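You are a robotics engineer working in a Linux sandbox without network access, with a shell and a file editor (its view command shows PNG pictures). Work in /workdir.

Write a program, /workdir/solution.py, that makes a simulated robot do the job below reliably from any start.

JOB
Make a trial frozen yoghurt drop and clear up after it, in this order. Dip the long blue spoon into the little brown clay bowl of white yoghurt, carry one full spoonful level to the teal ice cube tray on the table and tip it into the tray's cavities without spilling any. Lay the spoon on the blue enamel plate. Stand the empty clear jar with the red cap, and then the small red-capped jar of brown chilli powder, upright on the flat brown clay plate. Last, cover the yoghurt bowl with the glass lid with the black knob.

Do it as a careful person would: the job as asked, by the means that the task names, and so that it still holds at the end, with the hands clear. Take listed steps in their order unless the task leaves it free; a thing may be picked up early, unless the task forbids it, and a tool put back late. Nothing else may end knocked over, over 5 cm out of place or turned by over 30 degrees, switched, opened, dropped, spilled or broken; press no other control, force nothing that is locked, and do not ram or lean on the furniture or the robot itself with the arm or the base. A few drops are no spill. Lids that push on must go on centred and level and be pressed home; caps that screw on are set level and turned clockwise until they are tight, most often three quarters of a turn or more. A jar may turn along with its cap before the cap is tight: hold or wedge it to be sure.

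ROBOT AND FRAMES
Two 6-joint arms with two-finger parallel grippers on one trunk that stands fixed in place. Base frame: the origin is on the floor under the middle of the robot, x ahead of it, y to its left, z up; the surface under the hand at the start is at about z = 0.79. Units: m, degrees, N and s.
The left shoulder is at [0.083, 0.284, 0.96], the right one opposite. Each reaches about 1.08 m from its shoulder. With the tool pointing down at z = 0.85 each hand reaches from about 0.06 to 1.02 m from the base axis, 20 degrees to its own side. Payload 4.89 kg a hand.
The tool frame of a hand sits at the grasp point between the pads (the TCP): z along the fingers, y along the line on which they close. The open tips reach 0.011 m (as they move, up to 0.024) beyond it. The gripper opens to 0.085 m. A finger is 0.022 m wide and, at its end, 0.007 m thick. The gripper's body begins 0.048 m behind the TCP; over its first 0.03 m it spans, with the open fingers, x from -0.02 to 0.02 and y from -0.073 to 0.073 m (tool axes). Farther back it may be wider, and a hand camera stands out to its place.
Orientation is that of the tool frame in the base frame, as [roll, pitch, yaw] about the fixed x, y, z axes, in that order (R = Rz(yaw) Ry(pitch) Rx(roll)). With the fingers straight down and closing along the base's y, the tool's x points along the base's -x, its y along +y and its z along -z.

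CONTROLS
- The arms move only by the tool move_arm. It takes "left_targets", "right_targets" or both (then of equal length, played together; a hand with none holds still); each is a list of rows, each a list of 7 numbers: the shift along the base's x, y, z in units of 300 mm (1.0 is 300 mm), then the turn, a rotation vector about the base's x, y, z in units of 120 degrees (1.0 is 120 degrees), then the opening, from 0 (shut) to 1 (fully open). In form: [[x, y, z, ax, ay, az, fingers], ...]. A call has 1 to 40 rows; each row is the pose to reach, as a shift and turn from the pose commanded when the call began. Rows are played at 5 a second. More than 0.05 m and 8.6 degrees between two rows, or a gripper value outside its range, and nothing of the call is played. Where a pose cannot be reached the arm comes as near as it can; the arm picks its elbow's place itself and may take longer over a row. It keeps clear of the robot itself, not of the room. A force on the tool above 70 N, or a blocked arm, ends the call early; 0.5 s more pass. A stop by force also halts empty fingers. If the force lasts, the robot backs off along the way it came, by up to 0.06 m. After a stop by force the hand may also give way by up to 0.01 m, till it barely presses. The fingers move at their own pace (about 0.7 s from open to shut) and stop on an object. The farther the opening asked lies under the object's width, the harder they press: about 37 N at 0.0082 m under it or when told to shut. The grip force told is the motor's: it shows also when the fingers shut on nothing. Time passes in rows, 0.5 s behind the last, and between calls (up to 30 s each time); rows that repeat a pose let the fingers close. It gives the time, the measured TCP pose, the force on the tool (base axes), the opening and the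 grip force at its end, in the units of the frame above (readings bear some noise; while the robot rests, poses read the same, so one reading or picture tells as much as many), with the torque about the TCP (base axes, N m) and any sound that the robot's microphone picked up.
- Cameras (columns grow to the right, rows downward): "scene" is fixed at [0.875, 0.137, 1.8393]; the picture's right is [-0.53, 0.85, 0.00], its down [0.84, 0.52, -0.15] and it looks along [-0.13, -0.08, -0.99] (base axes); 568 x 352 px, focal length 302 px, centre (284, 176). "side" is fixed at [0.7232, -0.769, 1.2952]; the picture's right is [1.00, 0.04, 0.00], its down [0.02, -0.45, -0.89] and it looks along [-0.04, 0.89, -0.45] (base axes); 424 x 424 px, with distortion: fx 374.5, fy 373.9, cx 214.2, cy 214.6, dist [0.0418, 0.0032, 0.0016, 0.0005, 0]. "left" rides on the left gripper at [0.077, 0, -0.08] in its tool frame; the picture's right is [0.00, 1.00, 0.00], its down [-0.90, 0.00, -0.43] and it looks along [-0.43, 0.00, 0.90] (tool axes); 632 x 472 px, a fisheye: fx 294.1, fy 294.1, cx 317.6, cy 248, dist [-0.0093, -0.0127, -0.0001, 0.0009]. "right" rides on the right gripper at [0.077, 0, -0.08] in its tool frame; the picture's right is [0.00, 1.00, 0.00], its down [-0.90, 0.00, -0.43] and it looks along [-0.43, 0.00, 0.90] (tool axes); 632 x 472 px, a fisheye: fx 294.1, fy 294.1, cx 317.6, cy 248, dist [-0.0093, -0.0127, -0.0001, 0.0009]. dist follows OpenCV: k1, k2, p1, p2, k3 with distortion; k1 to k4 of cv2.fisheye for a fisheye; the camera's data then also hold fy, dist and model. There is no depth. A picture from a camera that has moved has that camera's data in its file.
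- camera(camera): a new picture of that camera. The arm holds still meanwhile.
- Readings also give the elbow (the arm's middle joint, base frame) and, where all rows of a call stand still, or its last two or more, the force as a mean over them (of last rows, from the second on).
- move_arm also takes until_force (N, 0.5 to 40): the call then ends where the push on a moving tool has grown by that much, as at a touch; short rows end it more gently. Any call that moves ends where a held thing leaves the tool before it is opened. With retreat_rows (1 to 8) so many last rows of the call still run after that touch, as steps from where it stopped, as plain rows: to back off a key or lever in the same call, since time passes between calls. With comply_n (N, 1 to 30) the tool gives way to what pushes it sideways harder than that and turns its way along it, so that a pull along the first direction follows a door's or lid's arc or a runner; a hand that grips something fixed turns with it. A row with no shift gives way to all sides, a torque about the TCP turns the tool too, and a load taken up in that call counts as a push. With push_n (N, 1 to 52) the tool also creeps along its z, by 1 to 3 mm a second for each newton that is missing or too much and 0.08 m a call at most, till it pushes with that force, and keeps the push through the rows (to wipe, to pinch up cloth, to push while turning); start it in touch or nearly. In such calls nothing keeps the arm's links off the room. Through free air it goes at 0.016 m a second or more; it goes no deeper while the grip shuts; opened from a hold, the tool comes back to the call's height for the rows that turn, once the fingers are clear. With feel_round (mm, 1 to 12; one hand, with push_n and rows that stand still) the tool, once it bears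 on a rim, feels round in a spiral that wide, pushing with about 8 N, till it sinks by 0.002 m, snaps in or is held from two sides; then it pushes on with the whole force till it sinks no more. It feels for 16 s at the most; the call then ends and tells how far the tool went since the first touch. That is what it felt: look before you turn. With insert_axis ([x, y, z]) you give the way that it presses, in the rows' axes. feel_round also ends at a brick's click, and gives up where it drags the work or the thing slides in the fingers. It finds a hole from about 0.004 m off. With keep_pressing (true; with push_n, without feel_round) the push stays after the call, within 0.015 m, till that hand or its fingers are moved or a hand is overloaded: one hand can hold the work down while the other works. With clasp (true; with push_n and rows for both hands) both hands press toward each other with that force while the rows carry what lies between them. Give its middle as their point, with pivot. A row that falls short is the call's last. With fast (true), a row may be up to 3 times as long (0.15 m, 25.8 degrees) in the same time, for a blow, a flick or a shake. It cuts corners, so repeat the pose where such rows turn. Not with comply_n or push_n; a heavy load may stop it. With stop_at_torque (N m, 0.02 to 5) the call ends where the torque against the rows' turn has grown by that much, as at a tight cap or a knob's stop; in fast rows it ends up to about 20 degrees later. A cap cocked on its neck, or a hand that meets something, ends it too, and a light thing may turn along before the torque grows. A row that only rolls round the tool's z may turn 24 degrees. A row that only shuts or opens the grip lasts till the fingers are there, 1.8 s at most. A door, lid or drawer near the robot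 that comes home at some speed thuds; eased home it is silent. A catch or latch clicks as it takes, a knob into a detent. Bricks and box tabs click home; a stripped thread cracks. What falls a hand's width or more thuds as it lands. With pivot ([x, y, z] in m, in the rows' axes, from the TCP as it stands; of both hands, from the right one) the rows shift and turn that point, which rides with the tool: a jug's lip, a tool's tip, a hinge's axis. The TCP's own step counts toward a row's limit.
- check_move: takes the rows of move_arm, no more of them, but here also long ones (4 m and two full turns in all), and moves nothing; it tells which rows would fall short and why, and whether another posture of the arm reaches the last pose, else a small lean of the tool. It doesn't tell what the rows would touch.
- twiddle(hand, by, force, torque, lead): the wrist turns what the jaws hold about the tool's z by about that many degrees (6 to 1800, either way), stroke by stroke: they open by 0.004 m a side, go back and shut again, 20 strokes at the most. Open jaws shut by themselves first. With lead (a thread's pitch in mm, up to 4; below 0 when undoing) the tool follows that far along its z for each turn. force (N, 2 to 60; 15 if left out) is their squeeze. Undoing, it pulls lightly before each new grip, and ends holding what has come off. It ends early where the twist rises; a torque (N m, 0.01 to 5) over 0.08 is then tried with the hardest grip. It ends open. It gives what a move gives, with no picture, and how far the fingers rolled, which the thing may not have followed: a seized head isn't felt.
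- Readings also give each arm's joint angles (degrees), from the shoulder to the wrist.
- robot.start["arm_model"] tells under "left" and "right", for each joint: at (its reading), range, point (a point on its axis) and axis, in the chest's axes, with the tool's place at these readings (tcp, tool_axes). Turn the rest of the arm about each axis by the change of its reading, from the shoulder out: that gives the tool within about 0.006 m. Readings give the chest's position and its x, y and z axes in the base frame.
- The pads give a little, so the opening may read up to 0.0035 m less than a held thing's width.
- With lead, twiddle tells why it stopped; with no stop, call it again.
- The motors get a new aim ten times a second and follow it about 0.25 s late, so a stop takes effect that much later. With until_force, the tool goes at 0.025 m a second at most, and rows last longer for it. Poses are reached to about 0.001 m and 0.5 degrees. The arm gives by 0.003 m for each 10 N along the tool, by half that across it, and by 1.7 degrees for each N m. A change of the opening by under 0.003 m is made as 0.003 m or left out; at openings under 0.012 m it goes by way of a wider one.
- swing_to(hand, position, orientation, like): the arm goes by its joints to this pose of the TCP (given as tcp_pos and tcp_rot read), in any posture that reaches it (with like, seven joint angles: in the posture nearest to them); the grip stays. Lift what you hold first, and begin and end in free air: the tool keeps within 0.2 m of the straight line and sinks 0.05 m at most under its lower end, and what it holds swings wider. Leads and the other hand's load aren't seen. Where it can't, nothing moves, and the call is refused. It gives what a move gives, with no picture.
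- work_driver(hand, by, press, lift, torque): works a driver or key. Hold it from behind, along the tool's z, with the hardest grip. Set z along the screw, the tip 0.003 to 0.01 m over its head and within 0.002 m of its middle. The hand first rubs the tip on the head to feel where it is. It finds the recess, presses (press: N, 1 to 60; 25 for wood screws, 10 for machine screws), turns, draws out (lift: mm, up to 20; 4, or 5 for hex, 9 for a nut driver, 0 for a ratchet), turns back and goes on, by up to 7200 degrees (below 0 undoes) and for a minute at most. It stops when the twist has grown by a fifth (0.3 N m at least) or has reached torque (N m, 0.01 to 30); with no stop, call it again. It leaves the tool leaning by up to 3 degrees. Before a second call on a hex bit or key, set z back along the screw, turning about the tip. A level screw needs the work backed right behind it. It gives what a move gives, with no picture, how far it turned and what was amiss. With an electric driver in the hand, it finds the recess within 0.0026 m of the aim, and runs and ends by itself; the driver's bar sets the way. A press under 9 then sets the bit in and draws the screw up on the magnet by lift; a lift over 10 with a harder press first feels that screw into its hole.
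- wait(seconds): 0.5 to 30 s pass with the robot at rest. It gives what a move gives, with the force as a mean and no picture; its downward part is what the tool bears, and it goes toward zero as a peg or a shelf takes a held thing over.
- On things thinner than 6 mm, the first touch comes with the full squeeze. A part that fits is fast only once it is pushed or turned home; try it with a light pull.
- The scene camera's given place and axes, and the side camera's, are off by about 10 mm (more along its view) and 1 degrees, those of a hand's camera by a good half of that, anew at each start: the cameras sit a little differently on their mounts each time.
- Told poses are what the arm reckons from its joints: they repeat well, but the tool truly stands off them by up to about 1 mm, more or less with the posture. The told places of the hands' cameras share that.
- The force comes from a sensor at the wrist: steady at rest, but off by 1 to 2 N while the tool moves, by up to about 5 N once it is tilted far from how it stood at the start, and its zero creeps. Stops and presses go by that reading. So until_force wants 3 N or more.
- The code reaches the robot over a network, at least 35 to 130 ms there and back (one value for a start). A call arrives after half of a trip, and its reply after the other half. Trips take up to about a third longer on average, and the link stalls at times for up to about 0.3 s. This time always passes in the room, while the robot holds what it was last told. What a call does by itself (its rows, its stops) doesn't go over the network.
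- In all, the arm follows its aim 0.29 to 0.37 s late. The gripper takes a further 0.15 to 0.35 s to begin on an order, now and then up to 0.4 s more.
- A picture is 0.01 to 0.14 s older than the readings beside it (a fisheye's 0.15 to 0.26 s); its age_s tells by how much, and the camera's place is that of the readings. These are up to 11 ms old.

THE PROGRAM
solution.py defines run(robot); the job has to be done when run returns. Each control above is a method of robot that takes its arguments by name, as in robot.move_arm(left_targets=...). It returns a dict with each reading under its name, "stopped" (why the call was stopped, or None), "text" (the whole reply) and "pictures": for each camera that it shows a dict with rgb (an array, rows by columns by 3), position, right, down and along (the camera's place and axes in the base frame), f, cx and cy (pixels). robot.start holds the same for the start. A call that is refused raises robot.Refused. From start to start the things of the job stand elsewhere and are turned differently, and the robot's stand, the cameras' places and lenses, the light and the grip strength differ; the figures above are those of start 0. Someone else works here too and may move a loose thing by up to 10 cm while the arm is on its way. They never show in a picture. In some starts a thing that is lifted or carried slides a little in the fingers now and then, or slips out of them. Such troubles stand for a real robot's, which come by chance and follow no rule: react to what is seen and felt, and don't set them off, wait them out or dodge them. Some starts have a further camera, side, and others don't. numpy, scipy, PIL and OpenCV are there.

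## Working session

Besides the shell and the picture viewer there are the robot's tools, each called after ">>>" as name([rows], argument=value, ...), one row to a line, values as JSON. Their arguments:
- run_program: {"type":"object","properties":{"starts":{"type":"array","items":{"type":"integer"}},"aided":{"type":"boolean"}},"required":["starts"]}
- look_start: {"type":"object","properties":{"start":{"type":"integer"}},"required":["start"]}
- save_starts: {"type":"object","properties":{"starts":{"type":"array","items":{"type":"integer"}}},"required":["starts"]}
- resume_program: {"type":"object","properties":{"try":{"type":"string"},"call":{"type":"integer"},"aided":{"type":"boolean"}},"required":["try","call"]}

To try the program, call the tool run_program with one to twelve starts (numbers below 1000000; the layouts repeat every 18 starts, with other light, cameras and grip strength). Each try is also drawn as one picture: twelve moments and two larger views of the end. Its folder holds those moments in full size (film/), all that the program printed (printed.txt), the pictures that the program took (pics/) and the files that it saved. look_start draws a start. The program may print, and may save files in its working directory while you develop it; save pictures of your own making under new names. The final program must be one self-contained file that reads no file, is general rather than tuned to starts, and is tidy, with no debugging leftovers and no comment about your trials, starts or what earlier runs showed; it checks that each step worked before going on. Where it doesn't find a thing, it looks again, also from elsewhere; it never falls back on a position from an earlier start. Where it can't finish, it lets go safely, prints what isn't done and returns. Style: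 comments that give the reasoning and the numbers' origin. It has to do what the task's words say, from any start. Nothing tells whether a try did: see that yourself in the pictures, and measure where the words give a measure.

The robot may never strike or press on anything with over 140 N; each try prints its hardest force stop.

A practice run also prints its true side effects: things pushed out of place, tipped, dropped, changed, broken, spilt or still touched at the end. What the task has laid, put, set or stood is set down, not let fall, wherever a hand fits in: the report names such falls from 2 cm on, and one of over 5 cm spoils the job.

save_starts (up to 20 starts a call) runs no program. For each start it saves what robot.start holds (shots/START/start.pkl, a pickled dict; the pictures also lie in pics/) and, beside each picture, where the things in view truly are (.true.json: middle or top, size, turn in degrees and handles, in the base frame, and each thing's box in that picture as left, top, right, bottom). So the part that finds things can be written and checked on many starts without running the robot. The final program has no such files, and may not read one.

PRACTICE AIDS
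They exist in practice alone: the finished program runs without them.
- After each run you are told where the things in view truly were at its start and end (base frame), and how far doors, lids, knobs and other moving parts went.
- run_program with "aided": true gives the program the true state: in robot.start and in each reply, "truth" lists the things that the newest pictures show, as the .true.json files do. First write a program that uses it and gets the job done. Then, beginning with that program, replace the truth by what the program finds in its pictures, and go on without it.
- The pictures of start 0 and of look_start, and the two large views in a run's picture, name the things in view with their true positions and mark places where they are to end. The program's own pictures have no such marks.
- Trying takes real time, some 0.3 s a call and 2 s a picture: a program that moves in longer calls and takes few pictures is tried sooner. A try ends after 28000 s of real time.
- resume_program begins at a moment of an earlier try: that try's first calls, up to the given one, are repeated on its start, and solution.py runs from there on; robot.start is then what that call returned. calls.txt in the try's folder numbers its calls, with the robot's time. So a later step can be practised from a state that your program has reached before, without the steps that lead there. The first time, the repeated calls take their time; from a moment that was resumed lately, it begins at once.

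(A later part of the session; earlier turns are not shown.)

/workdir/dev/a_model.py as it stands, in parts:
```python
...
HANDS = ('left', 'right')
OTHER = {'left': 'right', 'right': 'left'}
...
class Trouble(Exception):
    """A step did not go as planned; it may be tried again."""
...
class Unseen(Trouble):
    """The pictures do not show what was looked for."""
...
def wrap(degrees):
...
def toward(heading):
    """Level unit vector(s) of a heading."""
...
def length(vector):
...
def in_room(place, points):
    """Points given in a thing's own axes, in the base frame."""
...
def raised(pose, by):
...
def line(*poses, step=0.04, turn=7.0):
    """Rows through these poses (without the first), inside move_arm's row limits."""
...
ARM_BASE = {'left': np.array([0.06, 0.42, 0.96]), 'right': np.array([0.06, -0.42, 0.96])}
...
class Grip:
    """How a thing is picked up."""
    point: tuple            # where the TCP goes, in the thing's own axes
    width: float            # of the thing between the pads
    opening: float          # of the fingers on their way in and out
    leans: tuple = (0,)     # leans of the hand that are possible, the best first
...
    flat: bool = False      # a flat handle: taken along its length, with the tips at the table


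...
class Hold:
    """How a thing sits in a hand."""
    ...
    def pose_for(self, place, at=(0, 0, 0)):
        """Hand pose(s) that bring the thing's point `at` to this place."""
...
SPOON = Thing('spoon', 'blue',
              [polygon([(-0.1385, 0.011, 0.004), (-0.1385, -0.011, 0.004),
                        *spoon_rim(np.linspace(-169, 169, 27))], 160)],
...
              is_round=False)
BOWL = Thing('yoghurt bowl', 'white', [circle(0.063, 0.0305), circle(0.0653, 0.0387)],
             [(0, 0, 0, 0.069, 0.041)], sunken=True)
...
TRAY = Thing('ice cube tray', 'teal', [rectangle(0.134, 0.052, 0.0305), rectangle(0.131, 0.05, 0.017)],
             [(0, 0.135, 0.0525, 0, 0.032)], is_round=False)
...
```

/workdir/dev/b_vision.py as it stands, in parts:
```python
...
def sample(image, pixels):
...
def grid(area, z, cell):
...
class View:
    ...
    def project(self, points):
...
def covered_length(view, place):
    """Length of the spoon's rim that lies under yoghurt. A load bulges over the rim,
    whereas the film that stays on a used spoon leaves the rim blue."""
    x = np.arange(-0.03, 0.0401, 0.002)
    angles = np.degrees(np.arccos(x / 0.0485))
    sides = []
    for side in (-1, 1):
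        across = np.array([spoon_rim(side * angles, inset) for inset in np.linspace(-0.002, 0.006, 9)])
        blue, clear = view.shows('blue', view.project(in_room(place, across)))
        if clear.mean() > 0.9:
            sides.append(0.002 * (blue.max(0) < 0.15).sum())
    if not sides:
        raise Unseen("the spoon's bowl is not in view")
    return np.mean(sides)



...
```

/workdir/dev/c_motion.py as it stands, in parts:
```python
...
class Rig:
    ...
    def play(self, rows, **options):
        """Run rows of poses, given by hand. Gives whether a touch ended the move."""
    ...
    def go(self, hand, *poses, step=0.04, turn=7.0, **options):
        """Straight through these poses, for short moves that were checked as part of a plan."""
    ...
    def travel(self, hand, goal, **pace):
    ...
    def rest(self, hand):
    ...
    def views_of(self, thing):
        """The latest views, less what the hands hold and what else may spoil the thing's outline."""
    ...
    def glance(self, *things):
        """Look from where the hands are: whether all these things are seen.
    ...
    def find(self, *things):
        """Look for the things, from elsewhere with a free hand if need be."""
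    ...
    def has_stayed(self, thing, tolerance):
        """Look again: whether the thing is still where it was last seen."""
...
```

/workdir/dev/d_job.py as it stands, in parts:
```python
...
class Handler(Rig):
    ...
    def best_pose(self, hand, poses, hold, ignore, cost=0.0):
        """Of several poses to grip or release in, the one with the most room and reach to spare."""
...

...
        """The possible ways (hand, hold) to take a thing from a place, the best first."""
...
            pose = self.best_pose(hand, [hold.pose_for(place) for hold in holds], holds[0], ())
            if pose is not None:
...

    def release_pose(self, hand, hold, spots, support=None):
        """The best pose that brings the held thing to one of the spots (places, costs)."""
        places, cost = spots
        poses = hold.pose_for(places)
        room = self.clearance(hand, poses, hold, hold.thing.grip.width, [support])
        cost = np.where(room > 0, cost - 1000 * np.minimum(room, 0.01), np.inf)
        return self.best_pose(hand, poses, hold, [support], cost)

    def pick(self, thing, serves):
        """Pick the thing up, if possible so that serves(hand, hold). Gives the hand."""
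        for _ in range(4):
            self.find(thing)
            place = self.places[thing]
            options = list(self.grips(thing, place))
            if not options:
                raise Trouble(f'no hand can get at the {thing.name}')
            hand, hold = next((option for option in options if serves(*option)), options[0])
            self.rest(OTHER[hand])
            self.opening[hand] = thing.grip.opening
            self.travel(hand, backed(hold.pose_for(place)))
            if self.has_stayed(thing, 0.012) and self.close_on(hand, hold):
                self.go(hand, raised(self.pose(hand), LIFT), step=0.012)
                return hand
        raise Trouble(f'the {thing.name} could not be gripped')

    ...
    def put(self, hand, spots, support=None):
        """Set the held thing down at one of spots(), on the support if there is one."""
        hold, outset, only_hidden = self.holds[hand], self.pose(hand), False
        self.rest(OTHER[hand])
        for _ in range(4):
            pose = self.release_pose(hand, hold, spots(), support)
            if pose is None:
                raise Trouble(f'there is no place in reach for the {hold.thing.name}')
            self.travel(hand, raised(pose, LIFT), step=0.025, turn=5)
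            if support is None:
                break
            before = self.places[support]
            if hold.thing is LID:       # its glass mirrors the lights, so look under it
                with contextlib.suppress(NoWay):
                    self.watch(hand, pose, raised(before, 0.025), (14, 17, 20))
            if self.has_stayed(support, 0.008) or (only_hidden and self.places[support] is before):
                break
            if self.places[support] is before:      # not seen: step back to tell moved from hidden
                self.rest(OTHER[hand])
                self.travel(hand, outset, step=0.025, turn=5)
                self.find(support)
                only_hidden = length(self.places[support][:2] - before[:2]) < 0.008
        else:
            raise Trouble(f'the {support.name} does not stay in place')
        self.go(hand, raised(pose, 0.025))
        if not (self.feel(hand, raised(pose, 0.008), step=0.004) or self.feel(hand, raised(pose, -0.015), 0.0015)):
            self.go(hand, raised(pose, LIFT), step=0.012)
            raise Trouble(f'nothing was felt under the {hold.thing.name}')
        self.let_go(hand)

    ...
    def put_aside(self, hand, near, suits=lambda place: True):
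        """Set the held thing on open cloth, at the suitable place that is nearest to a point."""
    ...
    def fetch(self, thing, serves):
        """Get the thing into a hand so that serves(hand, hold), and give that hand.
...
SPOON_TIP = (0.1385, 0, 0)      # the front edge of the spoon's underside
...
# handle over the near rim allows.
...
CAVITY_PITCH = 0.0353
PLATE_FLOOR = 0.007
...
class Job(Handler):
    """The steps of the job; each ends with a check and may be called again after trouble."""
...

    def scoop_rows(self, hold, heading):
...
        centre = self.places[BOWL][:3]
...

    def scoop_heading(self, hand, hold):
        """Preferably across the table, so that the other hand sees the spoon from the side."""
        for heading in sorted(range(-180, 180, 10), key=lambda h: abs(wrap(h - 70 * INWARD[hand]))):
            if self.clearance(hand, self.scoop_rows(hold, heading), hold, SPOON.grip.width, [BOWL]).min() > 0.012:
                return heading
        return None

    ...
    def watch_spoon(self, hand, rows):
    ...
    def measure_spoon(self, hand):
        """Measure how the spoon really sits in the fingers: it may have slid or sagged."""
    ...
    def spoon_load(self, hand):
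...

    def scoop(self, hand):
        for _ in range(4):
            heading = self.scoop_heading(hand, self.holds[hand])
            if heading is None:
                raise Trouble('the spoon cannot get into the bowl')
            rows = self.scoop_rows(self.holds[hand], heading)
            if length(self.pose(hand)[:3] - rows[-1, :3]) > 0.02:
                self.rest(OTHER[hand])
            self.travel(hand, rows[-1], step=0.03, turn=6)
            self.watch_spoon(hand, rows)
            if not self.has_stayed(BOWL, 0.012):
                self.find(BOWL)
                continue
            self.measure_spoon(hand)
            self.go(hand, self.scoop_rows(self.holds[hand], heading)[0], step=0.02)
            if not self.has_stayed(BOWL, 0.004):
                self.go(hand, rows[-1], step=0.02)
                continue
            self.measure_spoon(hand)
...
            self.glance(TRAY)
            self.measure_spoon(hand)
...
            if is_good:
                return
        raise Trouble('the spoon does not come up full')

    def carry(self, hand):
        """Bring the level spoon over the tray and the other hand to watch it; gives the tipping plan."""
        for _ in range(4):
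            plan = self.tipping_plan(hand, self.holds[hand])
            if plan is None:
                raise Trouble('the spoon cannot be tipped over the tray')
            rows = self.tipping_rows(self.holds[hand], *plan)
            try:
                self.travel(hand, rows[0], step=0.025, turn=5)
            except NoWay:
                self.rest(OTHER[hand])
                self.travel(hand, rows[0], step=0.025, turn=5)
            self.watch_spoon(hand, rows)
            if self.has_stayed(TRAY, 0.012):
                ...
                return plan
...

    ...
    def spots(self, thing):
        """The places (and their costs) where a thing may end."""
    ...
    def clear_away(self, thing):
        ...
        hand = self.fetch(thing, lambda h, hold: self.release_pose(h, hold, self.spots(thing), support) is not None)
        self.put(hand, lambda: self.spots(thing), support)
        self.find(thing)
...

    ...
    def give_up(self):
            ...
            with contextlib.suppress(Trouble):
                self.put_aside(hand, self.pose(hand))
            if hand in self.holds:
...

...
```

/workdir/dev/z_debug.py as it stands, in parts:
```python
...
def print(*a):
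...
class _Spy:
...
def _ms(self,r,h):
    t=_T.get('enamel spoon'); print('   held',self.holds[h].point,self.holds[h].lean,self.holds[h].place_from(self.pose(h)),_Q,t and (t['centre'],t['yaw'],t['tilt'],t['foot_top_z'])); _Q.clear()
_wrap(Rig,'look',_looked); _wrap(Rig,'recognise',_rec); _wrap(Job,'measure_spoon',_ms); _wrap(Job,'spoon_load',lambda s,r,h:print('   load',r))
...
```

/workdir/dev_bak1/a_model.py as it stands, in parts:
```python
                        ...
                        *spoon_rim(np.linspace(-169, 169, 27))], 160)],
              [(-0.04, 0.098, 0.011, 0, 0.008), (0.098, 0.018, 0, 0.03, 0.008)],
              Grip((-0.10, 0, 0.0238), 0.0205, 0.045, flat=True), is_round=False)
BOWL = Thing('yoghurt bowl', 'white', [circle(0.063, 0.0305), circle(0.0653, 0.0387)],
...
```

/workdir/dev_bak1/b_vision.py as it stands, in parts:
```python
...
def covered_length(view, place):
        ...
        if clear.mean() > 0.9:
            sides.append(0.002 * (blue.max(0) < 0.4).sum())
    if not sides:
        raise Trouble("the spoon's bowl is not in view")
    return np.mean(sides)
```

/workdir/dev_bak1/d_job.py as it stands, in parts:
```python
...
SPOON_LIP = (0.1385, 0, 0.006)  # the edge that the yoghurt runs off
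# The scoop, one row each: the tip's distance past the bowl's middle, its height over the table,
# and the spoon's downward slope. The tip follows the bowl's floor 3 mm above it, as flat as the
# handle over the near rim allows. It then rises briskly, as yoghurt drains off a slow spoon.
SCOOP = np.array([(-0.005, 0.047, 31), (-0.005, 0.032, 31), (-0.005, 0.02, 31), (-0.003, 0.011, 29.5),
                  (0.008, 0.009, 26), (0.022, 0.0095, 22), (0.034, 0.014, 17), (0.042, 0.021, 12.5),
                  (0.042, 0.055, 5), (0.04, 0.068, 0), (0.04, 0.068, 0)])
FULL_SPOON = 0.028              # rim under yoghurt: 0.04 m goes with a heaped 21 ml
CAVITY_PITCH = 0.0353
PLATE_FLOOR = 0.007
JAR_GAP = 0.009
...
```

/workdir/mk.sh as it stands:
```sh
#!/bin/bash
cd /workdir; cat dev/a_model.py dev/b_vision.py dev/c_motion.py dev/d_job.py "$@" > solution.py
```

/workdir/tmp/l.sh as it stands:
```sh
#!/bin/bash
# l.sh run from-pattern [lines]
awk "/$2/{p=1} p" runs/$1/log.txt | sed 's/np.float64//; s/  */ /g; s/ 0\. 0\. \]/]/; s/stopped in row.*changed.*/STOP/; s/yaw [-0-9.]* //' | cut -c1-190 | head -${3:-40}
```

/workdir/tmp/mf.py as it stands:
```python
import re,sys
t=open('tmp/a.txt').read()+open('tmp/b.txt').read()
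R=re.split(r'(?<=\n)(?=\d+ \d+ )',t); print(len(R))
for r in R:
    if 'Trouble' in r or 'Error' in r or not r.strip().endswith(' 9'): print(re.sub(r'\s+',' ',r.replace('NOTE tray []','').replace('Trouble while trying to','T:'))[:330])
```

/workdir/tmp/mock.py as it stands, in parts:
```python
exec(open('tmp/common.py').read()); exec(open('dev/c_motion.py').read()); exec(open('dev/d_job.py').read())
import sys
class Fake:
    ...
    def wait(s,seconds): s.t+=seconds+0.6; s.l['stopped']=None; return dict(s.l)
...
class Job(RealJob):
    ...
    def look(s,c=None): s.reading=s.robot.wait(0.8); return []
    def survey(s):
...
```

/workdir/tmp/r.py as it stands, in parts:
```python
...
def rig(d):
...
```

```bash
cd /workdir; python - <<'E'
p='dev/a_model.py'; s=open(p).read()
assert 'shifts' not in s
s=s.replace('''    leans: tuple = (0,)     # leans of the hand that are possible, the best first
''','''    leans: tuple = (0,)     # leans of the hand that are possible, the best first
    shifts: tuple = (0,)    # likewise, shifts of the point along the thing
''')
s=s.replace('''              [(-0.04, 0.098, 0.011, 0, 0.008), (0.098, 0.018, 0, 0.03, 0.008)],
              Grip((-0.10, 0, 0.0238), 0.0205, 0.045, flat=True), is_round=False)''',
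'''              [(-0.04, 0.098, 0.011, 0, 0.008), (0.098, 0.038, 0.02, 0.01, 0.008)],
              Grip((-0.10, 0, 0.0238), 0.0205, 0.045, shifts=(0, 0.012, -0.012, 0.025, -0.022, 0.04), flat=True),
              is_round=False)''')
open(p,'w').write(s)

p='dev/b_vision.py'; s=open(p).read()
s=s.replace("(blue.max(0) < 0.4)","(blue.max(0) < 0.15)")
s=s.replace('''raise Trouble("the spoon's bowl''','''raise Unseen("the spoon's bowl''')
open(p,'w').write(s)

p='dev/d_job.py'; s=open(p).read()
a=s.index('    def grips(self'); b=s.index('    def release_pose')
s=s[:a]+'''    def grips(self, thing, place):
        """The possible ways (hand, hold) to take a thing from a place, the best first."""
        grip = thing.grip
        hands = sorted(HANDS, key=lambda hand: abs(length(place[:3] - ARM_BASE[hand]) - 0.6))
        for shift, lean, hand in itertools.product(grip.shifts, grip.leans, hands):
            point = np.add(grip.point, (shift, 0, 0))
            holds = [Hold(thing, point, turn, lean) for turn in ([0] if grip.flat else range(0, 360, 10))]
            pose = self.best_pose(hand, [hold.pose_for(place) for hold in holds], holds[0], ())
            if pose is not None:
                yield hand, Hold(thing, point, wrap(pose[3] - place[3]), lean)

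'''+s[b:]
s=s.replace('''        hold, outset, only_hidden = self.holds[hand], self.pose(hand), False
''','''        hold, outset, only_hidden = self.holds[hand], self.pose(hand), False
        self.rest(OTHER[hand])
''')
s=s.replace('''        self.rest(OTHER[hand])
        self.put(hand, lambda: self.spots(thing), support)''','''        self.put(hand, lambda: self.spots(thing), support)''')
s=s.replace('''                self.rest(OTHER[hand])
                self.put_aside(hand, self.pose(hand))''','''                self.put_aside(hand, self.pose(hand))''')
a=s.index('# The scoop, one row each'); b=s.index('CAVITY_PITCH = ')
s=s[:a]+'''# The scoop's corners: the tip's distance past the bowl's middle, its height over the table, and
# the spoon's downward slope. The tip follows the bowl's floor 3 mm above it, as flat as the
# handle over the near rim allows.
SCOOP = np.array([(-0.005, 0.047, 31), (-0.005, 0.02, 31), (-0.003, 0.011, 29.5), (0.008, 0.009, 26),
                  (0.022, 0.0095, 22), (0.034, 0.014, 17), (0.042, 0.021, 12.5), (0.042, 0.039, 5),
                  (0.042, 0.052, 0), (0.035, 0.083, 0)])
FULL_SPOON = 0.026              # rim under yoghurt: 0.04 m goes with a heaped 21 ml
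EMPTY_SPOON = 0.01
'''+s[b:]
a=s.index('    def scoop_rows'); b=s.index('    def scoop_heading')
s=s[:a]+'''    def scoop_rows(self, hold, heading):
        """At under 0.03 m a second: any faster, and the yoghurt's drag turns the spoon in the pads."""
        centre = self.places[BOWL][:3]
        places = np.array([[*(centre + along * toward(heading) + (0, 0, z)), heading, -slope]
                           for along, z, slope in SCOOP])
        return hold.pose_for(np.vstack([places[0], line(*places, step=0.006)]), SPOON_TIP)

'''+s[b:]
a=s.index("            self.measure_spoon(hand)\n            self.play({hand: self.scoop_rows"); b=s.index("        raise Trouble('the spoon does not come up full')")
s=s[:a]+'''            self.measure_spoon(hand)
            before = self.holds[hand]
            self.go(hand, *self.scoop_rows(before, heading))
            self.glance(TRAY)
            self.measure_spoon(hand)
            # A spoon that has drooped brings its heap up on the brink, where it would drip later.
            is_good = abs(self.holds[hand].lean - before.lean) < 4 and self.spoon_load(hand) >= FULL_SPOON
            self.go(hand, self.scoop_rows(self.holds[hand], heading)[-1], step=0.006, turn=1.5)
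            if is_good:
                return
'''+s[b:]
open(p,'w').write(s)
E
cat > dev/x1.py <<'E'
def run(robot):
    j=Job(_Spy(robot)); j.survey(); h=j.fetch(SPOON,j.can_make_drop); j.find(BOWL,TRAY); j.scoop(h)
    lev=j.pose(h); j.go(h,lev+(0,0,0.24*np.sin(np.radians(9)),0,-9))
    for k in range(4): j.robot.wait(seconds=1.0); j.look([OTHER[h]])
E
./mk.sh dev/z_debug.py dev/x1.py;  (python tmp/mock.py "range(100,112)" "range(18)" > tmp/a.txt 2>&1 &  python tmp/mock.py "range(0,13)" "range(18)" > tmp/b.txt 2>&1; wait); python tmp/mf.py | grep -v "done. sim"
```

```text
450
3 11 enamel plate by [ 0.09 -0.01] T: lay the spoon on the enamel plate: no clear way for the right hand. T: lay the spoon on the enamel plate: no clear way for the right hand. T: lay the spoon on the enamel plate: no clear way for the right hand. Not done: lay the spoon on the enamel plate; stand the empty jar on the clay plate
7 11 enamel plate by [ 0.05 -0.02] T: lay the spoon on the enamel plate: no clear way for the right hand. T: lay the spoon on the enamel plate: no clear way for the right hand. T: lay the spoon on the enamel plate: no clear way for the right hand. Not done: lay the spoon on the enamel plate; stand the empty jar on the clay plate
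10 11 enamel plate by [ 0.1 -0.01] T: lay the spoon on the enamel plate: the spoon cannot be brought where it is needed. T: lay the spoon on the enamel plate: the spoon cannot be brought where it is needed. T: lay the spoon on the enamel plate: the spoon cannot be brought where it is needed. Not done: lay the spoon on the enamel
```

>>> run_program(starts=[9,14,15], aided=true)

```text
start 9: the program crashed; ended at 138 s after 114 calls; force stops 0; side effects: enamel spoon is still touched; picture: runs/027_start9/film.png
truly, at the start (base frame, m): enamel spoon middle [0.67, -0.189, 0.793], turned -90.0 degrees; nut bowl middle [0.532, -0.06, 0.811], turned 146.0 degrees; ice cube tray middle [0.67, 0.27, 0.806], turned 0.0 degrees; enamel plate middle [0.92, -0.09, 0.801], turned -90.0 degrees; small jar middle [0.83, -0.29, 0.854], turned -90.0 degrees; clay plate middle [0.92, 0.15, 0.801], turned -90.0 degrees; chilli powder jar middle [0.92, 0.34, 0.844], turned -90.0 degrees; slow cooker lid middle [0.347, 0.17, 0.821], turned -175.0 degrees; chilli powder jar cap middle [0.92, 0.34, 0.909], turned -90.0 degrees; small jar cap middle [0.83, -0.29, 0.929], turned -90.0 degrees
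truly, at the end (base frame, m): enamel spoon middle [0.5, 0.037, 0.876], turned -70.0 degrees; nut bowl middle [0.532, -0.06, 0.811], turned 146.0 degrees; ice cube tray middle [0.67, 0.27, 0.806], turned 0.0 degrees; enamel plate middle [0.92, -0.09, 0.801], turned -90.0 degrees; small jar middle [0.83, -0.29, 0.854], turned -90.0 degrees; clay plate middle [0.92, 0.15, 0.801], turned -90.0 degrees; chilli powder jar middle [0.92, 0.34, 0.844], turned -90.0 degrees; slow cooker lid middle [0.347, 0.17, 0.821], turned -175.0 degrees; small jar cap middle [0.83, -0.29, 0.929], turned -90.0 degrees
Traceback (most recent call last):
  File "solution.py", line 1417, in run
    j=Job(_Spy(robot)); j.survey(); h=j.fetch(SPOON,j.can_make_drop); j.find(BOWL,TRAY); j.scoop(h)
                                                                                         ~~~~~~~^^^
  File "solution.py", line 1387, in g
    r=f(self,*a,**k)
  File "solution.py", line 1194, in scoop
    raise Trouble('the spoon does not come up full')
<run_path>.Trouble: the spoon does not come up full

start 14: the program crashed; ended at 152 s after 114 calls; force stops 0; side effects: enamel spoon is still touched; picture: runs/027_start14/film.png
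truly, at the start (base frame, m): enamel spoon middle [0.67, -0.139, 0.793], turned -90.0 degrees; nut bowl middle [0.682, 0.106, 0.811], turned 14.0 degrees; ice cube tray middle [0.67, 0.32, 0.806], turned 0.0 degrees; enamel plate middle [0.92, -0.04, 0.801], turned -90.0 degrees; small jar middle [0.83, -0.24, 0.854], turned -90.0 degrees; clay plate middle [0.92, 0.2, 0.801], turned -90.0 degrees; chilli powder jar middle [0.92, 0.39, 0.844], turned -90.0 degrees; slow cooker lid middle [0.348, -0.026, 0.821], turned 63.0 degrees; small jar cap middle [0.83, -0.24, 0.929], turned -90.0 degrees
truly, at the end (base frame, m): enamel spoon middle [0.645, 0.2, 0.876], turned -70.0 degrees; nut bowl middle [0.682, 0.106, 0.811], turned 14.0 degrees; ice cube tray middle [0.67, 0.32, 0.806], turned 0.0 degrees; enamel plate middle [0.92, -0.04, 0.801], turned -90.0 degrees; small jar middle [0.83, -0.24, 0.854], turned -90.0 degrees; clay plate middle [0.92, 0.2, 0.801], turned -90.0 degrees; chilli powder jar middle [0.92, 0.39, 0.844], turned -90.0 degrees; slow cooker lid middle [0.348, -0.026, 0.821], turned 63.0 degrees; chilli powder jar cap middle [0.92, 0.39, 0.909], turned -90.0 degrees; small jar cap middle [0.83, -0.24, 0.929], turned -90.0 degrees
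Traceback (most recent call last):
  File "solution.py", line 1417, in run
    j=Job(_Spy(robot)); j.survey(); h=j.fetch(SPOON,j.can_make_drop); j.find(BOWL,TRAY); j.scoop(h)
                                                                                         ~~~~~~~^^^
  File "solution.py", line 1387, in g
    r=f(self,*a,**k)
  File "solution.py", line 1194, in scoop
    raise Trouble('the spoon does not come up full')
<run_path>.Trouble: the spoon does not come up full

start 15: the program crashed; ended at 143 s after 114 calls; force stops 0; side effects: enamel spoon is still touched; picture: runs/027_start15/film.png
truly, at the start (base frame, m): enamel spoon middle [0.546, -0.118, 0.793], turned 2.0 degrees; nut bowl middle [0.689, 0.163, 0.811], turned -173.0 degrees; ice cube tray middle [0.72, 0.32, 0.806], turned 0.0 degrees; enamel plate middle [0.97, -0.04, 0.801], turned -90.0 degrees; small jar middle [0.88, -0.24, 0.854], turned -90.0 degrees; clay plate middle [0.97, 0.2, 0.801], turned -90.0 degrees; chilli powder jar middle [0.97, 0.39, 0.844], turned -90.0 degrees; slow cooker lid middle [0.461, 0.12, 0.821], turned -9.0 degrees; small jar cap middle [0.88, -0.24, 0.929], turned -90.0 degrees
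truly, at the end (base frame, m): enamel spoon middle [0.655, 0.259, 0.876], turned -70.0 degrees; nut bowl middle [0.689, 0.163, 0.811], turned -173.0 degrees; ice cube tray middle [0.72, 0.32, 0.806], turned 0.0 degrees; enamel plate middle [0.97, -0.04, 0.801], turned -90.0 degrees; small jar middle [0.88, -0.24, 0.854], turned -90.0 degrees; clay plate middle [0.97, 0.2, 0.801], turned -90.0 degrees; chilli powder jar middle [0.97, 0.39, 0.844], turned -90.0 degrees; slow cooker lid middle [0.461, 0.12, 0.821], turned -9.0 degrees; chilli powder jar cap middle [0.97, 0.39, 0.909], turned -90.0 degrees
Traceback (most recent call last):
  File "solution.py", line 1417, in run
    j=Job(_Spy(robot)); j.survey(); h=j.fetch(SPOON,j.can_make_drop); j.find(BOWL,TRAY); j.scoop(h)
                                                                                         ~~~~~~~^^^
  File "solution.py", line 1387, in g
    r=f(self,*a,**k)
  File "solution.py", line 1194, in scoop
    raise Trouble('the spoon does not come up full')
<run_path>.Trouble: the spoon does not come up full
```

```bash
cd /workdir; for s in 9 14 15; do grep -E "held|load" runs/027_start$s/log.txt | sed 's/np.float64//; s/.*0.0238) \(.....\).*/lean \1/' | cut -c1-14 | tr '\n' ' '; echo; done; python tmp/zs.py 0.07 400 4 027_start9:13:w 027_start14:13:w 027_start15:13:w 026_start15:4:w; tmp/l.sh 027_start15 '^ look 12' 10; grep "^  t" runs/026_start15/log.txt | cut -c1-30
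```

```text
   held ((-0.0    held ((-0.0    held ((-0.0    load 0.0    held ((-0.0    held ((-0.0    held ((-0.0    load 0.0    held ((-0.0    held ((-0.0    held ((-0.0    load 0.0    held ((-0.0    held ((-0.0    held ((-0.0    load 0.0 
   held ((-0.0    held ((-0.0    held ((-0.0    load 0.0    held ((-0.0    held ((-0.0    held ((-0.0    load 0.0    held ((-0.0    held ((-0.0    held ((-0.0    load 0.0    held ((-0.0    held ((-0.0    held ((-0.0    load 0.0 
   held ((-0.0    held ((-0.0    held ((-0.0    load 0.0    held ((-0.0    held ((-0.0    held ((-0.0    load 0.0    held ((-0.0    held ((-0.0    held ((-0.0    load 0.0    held ((-0.0    held ((-0.0    held ((-0.0    load 0.0 
 look 12
 see yoghurt bowl True [0.6897 0.1635 0.79] [0.99] err [0.7 0.5] tilt 0 z [0.79, 0.831]
 held ((-0.09948209820622574), 0, np.float64(0.0238)) 0.628659607820517 [ 0.6485 0.2795 0.9083 -70.0482 -31.029 ] [0.92] ([0.649, 0.276, 0.911], -70.0, 30, [0.838, 0.984])
 t 88.4 left 31 [0.6197, 0.3541, 0.8967] [-179.8, 0.5, 110.0] F [-1.2, 0.4, -0.9] T [0.0, -0.15, -0.03] w 0.0184 23.8 
 look 13
 see ice cube tray True [0.7201 0.3192 0.79 0.044 0. ] [0.92] err [ 0.1 -0.8] tilt 0 z [0.79, 0.822]
 held ((-0.09886397468039053), 0, np.float64(0.0238)) 0.3385309473880622 [ 0.6536 0.261 0.873 -70.0017 0.1615] [0.91] ([0.654, 0.259, 0.876], -70.0, 1, [0.871, 0.882])
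 load 0.0
 t 91.1 left 1 [0.6208, 0.353, 0.8963] [-179.8, 0.5, 110.0] F [-1.0, -0.4, -1.1] T [0.13, -0.14, -0.02] w 0.0184 23.6 
 t 92.2 left 2 [0.6208, 0.3543, 0.8973] [179.7, 0.3, 110.0] F [-0.9, 0.5, -1.0] T [0.0, -0.13, -0.01] w 0.0184 23.8 
  t 82.5 left 4 [0.6228, 0.347
  t 85.6 left 12 [0.6233, 0.34
  t 87.9 left 1 [0.6222, 0.349
  t 89.7 left 5 [0.623, 0.3479
  t 93.2 left 14 [0.6218, 0.34
  t 95.5 left 1 [0.6227, 0.349
  t 97.3 left 5 [0.6223, 0.348
  t 100.4 left 12 [0.6222, 0.3
  t 102.7 left 1 [0.6217, 0.35
  t 104.6 left 5 [0.6222, 0.35
  t 108.1 left 14 [0.6208, 0.3
  t 110.5 left 1 [0.6213, 0.35
```

View /workdir/tmp/m.png

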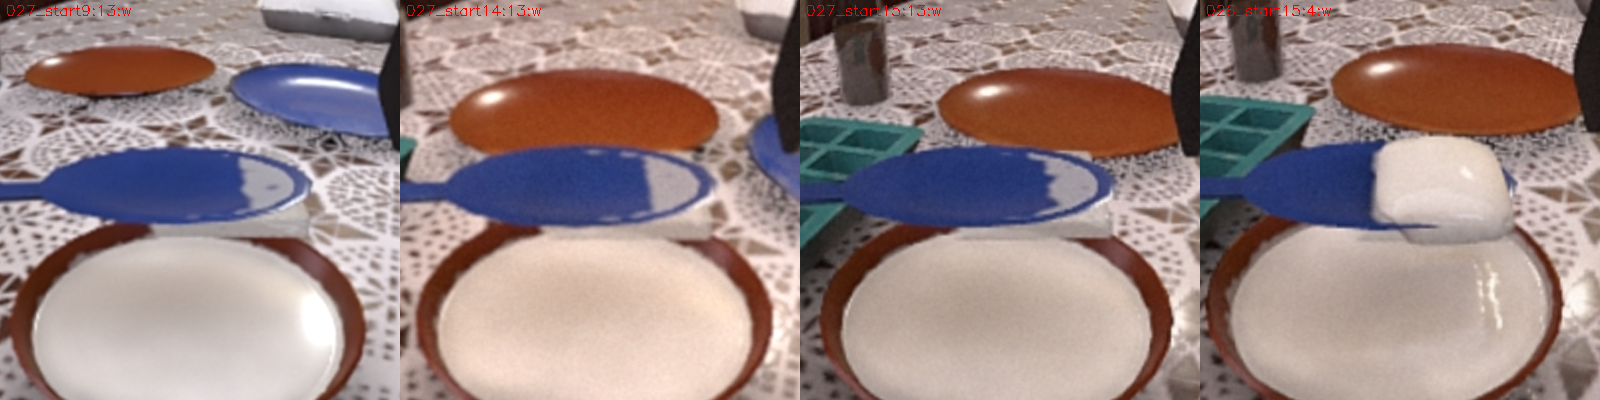

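```bash
cd /workdir; python - <<'E'
p='dev/d_job.py'; s=open(p).read()
a=s.index("# The scoop's corners"); b=s.index('FULL_SPOON = ')
s=s[:a]+'''# The scoop, one row each: the tip's distance past the bowl's middle, its height over the table,
# and the spoon's downward slope. The tip follows the bowl's floor 3 mm above it, as flat as the
# handle over the near rim allows. The pace is 0.05 to 0.07 m a second: at half of that the spoon
# comes up empty, and at three times that the yoghurt's drag turns it between the pads.
SCOOP = np.array([(-0.005, 0.047, 31), (-0.005, 0.032, 31), (-0.005, 0.02, 31), (-0.003, 0.011, 29.5),
                  (0.008, 0.009, 26), (0.022, 0.0095, 22), (0.034, 0.014, 17), (0.042, 0.021, 12.5),
                  (0.042, 0.031, 8), (0.042, 0.041, 3.5), (0.042, 0.051, 0), (0.041, 0.062, -1),
                  (0.04, 0.073, -1), (0.039, 0.083, 0)])
'''+s[b:]
a=s.index('    def scoop_rows'); b=s.index('    def scoop_heading')
s=s[:a]+'''    def scoop_rows(self, hold, heading):
        centre = self.places[BOWL][:3]
        places = [[*(centre + along * toward(heading) + (0, 0, z)), heading, -slope] for along, z, slope in SCOOP]
        return hold.pose_for(np.array(places), SPOON_TIP)

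'''+s[b:]
a=s.index('    def scoop(self'); b=s.index('    def carry(self')
s=s[:a]+'''    def aim_at_bowl(self, hand):
        """Bring the spoon's tip just over the yoghurt and the other hand to watch it; gives the heading."""
        for _ in range(4):
            heading = self.scoop_heading(hand, self.holds[hand])
            if heading is None:
                raise Trouble('the spoon cannot get into the bowl')
            rows = self.scoop_rows(self.holds[hand], heading)
            if length(self.pose(hand)[:3] - rows[-1, :3]) > 0.02:
                self.rest(OTHER[hand])
            self.travel(hand, rows[-1], step=0.03, turn=6)
            self.watch_spoon(hand, rows)
            if not self.has_stayed(BOWL, 0.012):
                self.find(BOWL)
                continue
            self.measure_spoon(hand)
            rows = self.scoop_rows(self.holds[hand], heading)
            self.go(hand, raised(rows[0], 0.015), rows[0], step=0.02)
            if self.has_stayed(BOWL, 0.004):
                self.measure_spoon(hand)
                return heading
            self.go(hand, rows[-1], step=0.02)
        raise Trouble('the bowl does not stay in place')

    def scoop(self, hand):
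        is_full = True
        for _ in range(4):
            heading = self.aim_at_bowl(hand)
            before = self.holds[hand]
            rows = self.scoop_rows(before, heading)
            # After a short spoonful, rise twice as fast by leaving out two rows.
            self.play({hand: rows if is_full else np.delete(rows, (8, 10), 0)}, fast=True)
            self.glance(TRAY)
            self.measure_spoon(hand)
            is_full = self.spoon_load(hand) >= FULL_SPOON
            self.go(hand, self.scoop_rows(self.holds[hand], heading)[-1], step=0.01, turn=2)
            # A spoon that has drooped brings its heap up on the brink, where it would drip later.
            if is_full and abs(self.holds[hand].lean - before.lean) < 4.5:
                return
        raise Trouble('the spoon does not come up full and level')

'''+s[b:]
open(p,'w').write(s)
p='dev/z_debug.py'; s=open(p).read()
s=s.replace("print('   held',self.holds[h].point,self.holds[h].lean,","print('   held x%.4f lean%.1f'%(self.holds[h].point[0],self.holds[h].lean),")
open(p,'w').write(s)
E
./mk.sh dev/z_debug.py dev/x1.py; python tmp/mock.py "[0]" "[0]"; for s in 9 14 15; do grep -E "held" runs/027_start$s/log.txt | sed 's/.*0.0238)) \(.....\).*/\1/' | tr '\n' ' '; echo; done
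```

```text
0 0  NOTE tray []
The job is done.
    sim 235 cpu 2 9
0.238 0.255 0.005 0.059 0.122 0.019 0.038 0.033 -0.10 -0.08 -0.10 -0.37 
0.211 0.182 -0.00 0.037 -0.31 -0.31 -0.26 -0.41 -0.39 -0.32 2.393 2.237 
0.393 0.628 0.338 0.405 0.299 0.294 0.332 0.282 0.152 0.271 0.357 0.063 
```

>>> run_program(starts=[9,14,18], aided=true)

```text
start 9: the program ran to its end; ended at 97 s after 76 calls; force stops 0; side effects: spilled 18 ml or g; spilled 18 ml, and the words allow no drop; enamel spoon is still touched; something was spilt; picture: runs/028_start9/film.png
truly, at the start (base frame, m): enamel spoon middle [0.67, -0.189, 0.793], turned -90.0 degrees; nut bowl middle [0.532, -0.06, 0.811], turned 146.0 degrees; ice cube tray middle [0.67, 0.27, 0.806], turned 0.0 degrees; enamel plate middle [0.92, -0.09, 0.801], turned -90.0 degrees; small jar middle [0.83, -0.29, 0.854], turned -90.0 degrees; clay plate middle [0.92, 0.15, 0.801], turned -90.0 degrees; chilli powder jar middle [0.92, 0.34, 0.844], turned -90.0 degrees; slow cooker lid middle [0.347, 0.17, 0.821], turned -175.0 degrees; chilli powder jar cap middle [0.92, 0.34, 0.909], turned -90.0 degrees; small jar cap middle [0.83, -0.29, 0.929], turned -90.0 degrees
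truly, at the end (base frame, m): enamel spoon middle [0.498, 0.038, 0.899], turned -70.0 degrees; nut bowl middle [0.532, -0.06, 0.811], turned 146.0 degrees; ice cube tray middle [0.67, 0.27, 0.806], turned 0.0 degrees; enamel plate middle [0.92, -0.09, 0.801], turned -90.0 degrees; small jar middle [0.83, -0.29, 0.854], turned -90.0 degrees; clay plate middle [0.92, 0.15, 0.801], turned -90.0 degrees; chilli powder jar middle [0.92, 0.34, 0.844], turned -90.0 degrees; slow cooker lid middle [0.347, 0.17, 0.821], turned -175.0 degrees; small jar cap middle [0.83, -0.29, 0.929], turned -90.0 degrees

start 14: the program crashed; ended at 80 s after 58 calls; force stops 0; side effects: none; picture: runs/028_start14/film.png
truly, at the start (base frame, m): enamel spoon middle [0.67, -0.139, 0.793], turned -90.0 degrees; nut bowl middle [0.682, 0.106, 0.811], turned 14.0 degrees; ice cube tray middle [0.67, 0.32, 0.806], turned 0.0 degrees; enamel plate middle [0.92, -0.04, 0.801], turned -90.0 degrees; small jar middle [0.83, -0.24, 0.854], turned -90.0 degrees; clay plate middle [0.92, 0.2, 0.801], turned -90.0 degrees; chilli powder jar middle [0.92, 0.39, 0.844], turned -90.0 degrees; slow cooker lid middle [0.348, -0.026, 0.821], turned 63.0 degrees; small jar cap middle [0.83, -0.24, 0.929], turned -90.0 degrees
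truly, at the end (base frame, m): enamel spoon middle [0.69, -0.221, 0.793], turned -89.0 degrees; nut bowl middle [0.682, 0.106, 0.811], turned 14.0 degrees; ice cube tray middle [0.67, 0.32, 0.806], turned 0.0 degrees; enamel plate middle [0.92, -0.04, 0.801], turned -90.0 degrees; small jar middle [0.83, -0.24, 0.854], turned -90.0 degrees; clay plate middle [0.92, 0.2, 0.801], turned -90.0 degrees; chilli powder jar middle [0.92, 0.39, 0.844], turned -90.0 degrees; slow cooker lid middle [0.348, -0.026, 0.821], turned 63.0 degrees; small jar cap middle [0.83, -0.24, 0.929], turned -90.0 degrees
Traceback (most recent call last):
  File "solution.py", line 1427, in run
    j=Job(_Spy(robot)); j.survey(); h=j.fetch(SPOON,j.can_make_drop); j.find(BOWL,TRAY); j.scoop(h)
                                      ~~~~~~~^^^^^^^^^^^^^^^^^^^^^^^
  File "solution.py", line 1397, in g
    r=f(self,*a,**k)
  File "solution.py", line 1057, in fetch
    hand = next((h for h, hold in self.holds.items() if hold.thing is thing), None) or self.pick(thing, serves)
                                                                                       ~~~~~~~~~^^^^^^^^^^^^^^^
  File "solution.py", line 1397, in g
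    r=f(self,*a,**k)
  File "solution.py", line 975, in pick
    self.go(hand, raised(self.pose(hand), LIFT), step=0.012)
    ~~~~~~~^^^^^^^^^^^^^^^^^^^^^^^^^^^^^^^^^^^^^^^^^^^^^^^^^
  File "solution.py", line 791, in go
    return self.play({hand: line(*corners, step=step, turn=turn)}, **options)
           ~~~~~~~~~^^^^^^^^^^^^^^^^^^^^^^^^^^^^^^^^^^^^^^^^^^^^^^^^^^^^^^^^^
  File "solution.py", line 768, in play
    self.check_holds()
    ~~~~~~~~~~~~~~~~^^
  File "solution.py", line 786, in check_holds
    raise Trouble(f'the {hold.thing.name} slipped out of the hand')
<run_path>.Trouble: the spoon slipped out of the hand

start 18: the program ran to its end; ended at 97 s after 76 calls; force stops 0; side effects: spilled 19 ml or g; spilled 19 ml, and the words allow no drop; enamel spoon is still touched; something was spilt; picture: runs/028_start18/film.png
truly, at the start (base frame, m): enamel spoon middle [0.72, -0.139, 0.793], turned -90.0 degrees; nut bowl middle [0.7, 0.078, 0.811], turned -90.0 degrees; ice cube tray middle [0.72, 0.32, 0.806], turned 0.0 degrees; enamel plate middle [0.918, -0.037, 0.801], turned 89.0 degrees; small jar middle [0.88, -0.24, 0.854], turned -90.0 degrees; clay plate middle [0.97, 0.2, 0.801], turned -90.0 degrees; chilli powder jar middle [0.97, 0.39, 0.844], turned -90.0 degrees; slow cooker lid middle [0.424, 0.063, 0.821], turned -119.0 degrees; small jar cap middle [0.88, -0.24, 0.929], turned -90.0 degrees
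truly, at the end (base frame, m): enamel spoon middle [0.665, 0.177, 0.899], turned -70.0 degrees; nut bowl middle [0.7, 0.078, 0.811], turned -90.0 degrees; ice cube tray middle [0.72, 0.32, 0.806], turned 0.0 degrees; enamel plate middle [0.918, -0.037, 0.801], turned 89.0 degrees; small jar middle [0.88, -0.24, 0.854], turned -90.0 degrees; clay plate middle [0.97, 0.2, 0.801], turned -90.0 degrees; chilli powder jar middle [0.97, 0.39, 0.844], turned -90.0 degrees; slow cooker lid middle [0.424, 0.063, 0.821], turned -119.0 degrees; chilli powder jar cap middle [0.97, 0.39, 0.909], turned -90.0 degrees; small jar cap middle [0.88, -0.24, 0.929], turned -90.0 degrees
```

```bash
cd /workdir; python tmp/s.py 028; for s in 9 18; do grep -E "held" runs/028_start$s/log.txt | cut -c1-26 | tr '\n' ' '; echo; done; tail -4 runs/028_start14/log.txt | cut -c1-200; python tmp/zs.py 0.055 320 5 $(for s in 9 18; do for k in 13 14 15 16 17; do echo 028_start$s:$k:w; done; done)
```

```text
028_start14 MOVED@9 enamel spoon [20, -83, 0] t0
028_start18 13:load 0.033
028_start9 13:load 0.032
   held x-0.0984 lean0.6 [    held x-0.0976 lean0.6 [    held x-0.1009 lean2.1 [ 
   held x-0.0981 lean0.1 [    held x-0.0971 lean-0.0     held x-0.0995 lean1.4 [ 
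  t 75.4 left 10 [0.6885, -0.1223, 0.8116] [179.9, -0.5, 90.5] F [-0.4, 0.3, 2.1] T [-0.05, -0.04, -0.02] w 0.0453 0.0 stopped in row 8 (left hand): the force on the tool changed by as much as was ask
  t 76.4 left 1 [0.6886, -0.1222, 0.8146] [-180.0, 0.2, 90.5] F [0.5, 0.9, -0.2] T [-0.13, 0.06, 0.0] w 0.0453 0.0 
  t 78.2 left 2 [0.6887, -0.1222, 0.8147] [180.0, 0.1, 90.9] F [0.0, 0.2, 0.3] T [-0.19, 0.05, 0.03] w 0.0183 26.5 
  t 79.6 left 4 [0.6884, -0.1219, 0.8552] [180.0, 0.2, 90.9] F [0.4, 0.2, -0.2] T [-0.04, 0.06, -0.01] w 0.0 15.7 stopped in row 4 (left hand): the held thing left the tool; the commanded pose is now 
```

View /workdir/tmp/m.png

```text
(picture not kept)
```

```bash
cd /workdir; cat > tmp/t6.py <<'E'
exec(open('tmp/r.py').read())
def wa(view, place, lo, k):
    cell = 0.002
    px=view.project(in_room(place, grid((-0.12, 0.12, -0.038, 0.038), 0.03, cell)))
    rgb=sample(view.rgb,px); clear=sample(view.clear,px)>0.99
    return round(1e4*cell ** 2 * float(((rgb[...,0] > lo)&(rgb[...,0]>k*rgb[...,1]) & clear).sum()),1)
for run in sorted(glob.glob('runs/024*')):
    n=0; N=[]
    for l in open(run+'/log.txt'):
        if l.startswith(' look'): n=int(l.split()[1])
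        if l.startswith('tip') and not N: N=[7,n]
        if l.startswith('NOTE tray'): N+=[n,n+3]
    N+=[n]; out=[]
    for n in N:
        d=look(run[5:]+'/',n); j=rig(d); V=j.views_of(TRAY); out.append((n,[wa(v,j.places[TRAY],0.3,0.88) for v in V[::2]]))
    print(run[5:],*out)
E
python tmp/t6.py
```

```text
024_start10 (7, [0.0, 0.0]) (14, [0.0, 0.0]) (20, [6.0, 5.8]) (23, [0.0, 0.0]) (45, [7.9, 0.0])
024_start11 (7, [0.0, 0.0]) (14, [0.0, 0.0]) (17, [0.0, 3.4]) (20, [1.7, 0.0]) (47, [4.4, 0.0])
024_start12 (7, [0.0, 0.0]) (14, [0.0, 0.0]) (20, [4.0, 5.1]) (23, [0.0, 0.0]) (42, [9.2, 0.0])
024_start13 (7, [0.0, 0.0]) (14, [0.0, 0.0]) (17, [4.1, 4.8]) (20, [7.0, 0.0]) (41, [7.2, 0.0])
024_start14 (15, [0.0, 0.0])
024_start15 (7, [0.0, 0.0]) (14, [0.0, 0.0]) (17, [0.0, 1.2]) (20, [2.1, 0.0]) (39, [4.2, 0.0])
024_start16 (7, [0.0, 0.0]) (14, [0.0, 0.0]) (17, [0.9, 6.8]) (20, [0.0, 0.0]) (41, [9.2, 0.0])
024_start17 (7, [0.0, 0.0]) (17, [0.0, 0.0]) (20, [2.1, 5.3]) (23, [9.4, 0.0]) (46, [9.8, 0.0])
024_start8 (7, [0.0, 0.0]) (14, [0.0, 0.0]) (17, [4.4, 8.5]) (20, [0.0, 0.0]) (41, [9.1, 0.0])
024_start9 (7, [0.0, 0.0]) (14, [0.0, 0.0]) (17, [0.0, 4.4]) (20, [4.2, 0.0]) (40, [8.2, 0.0])
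```

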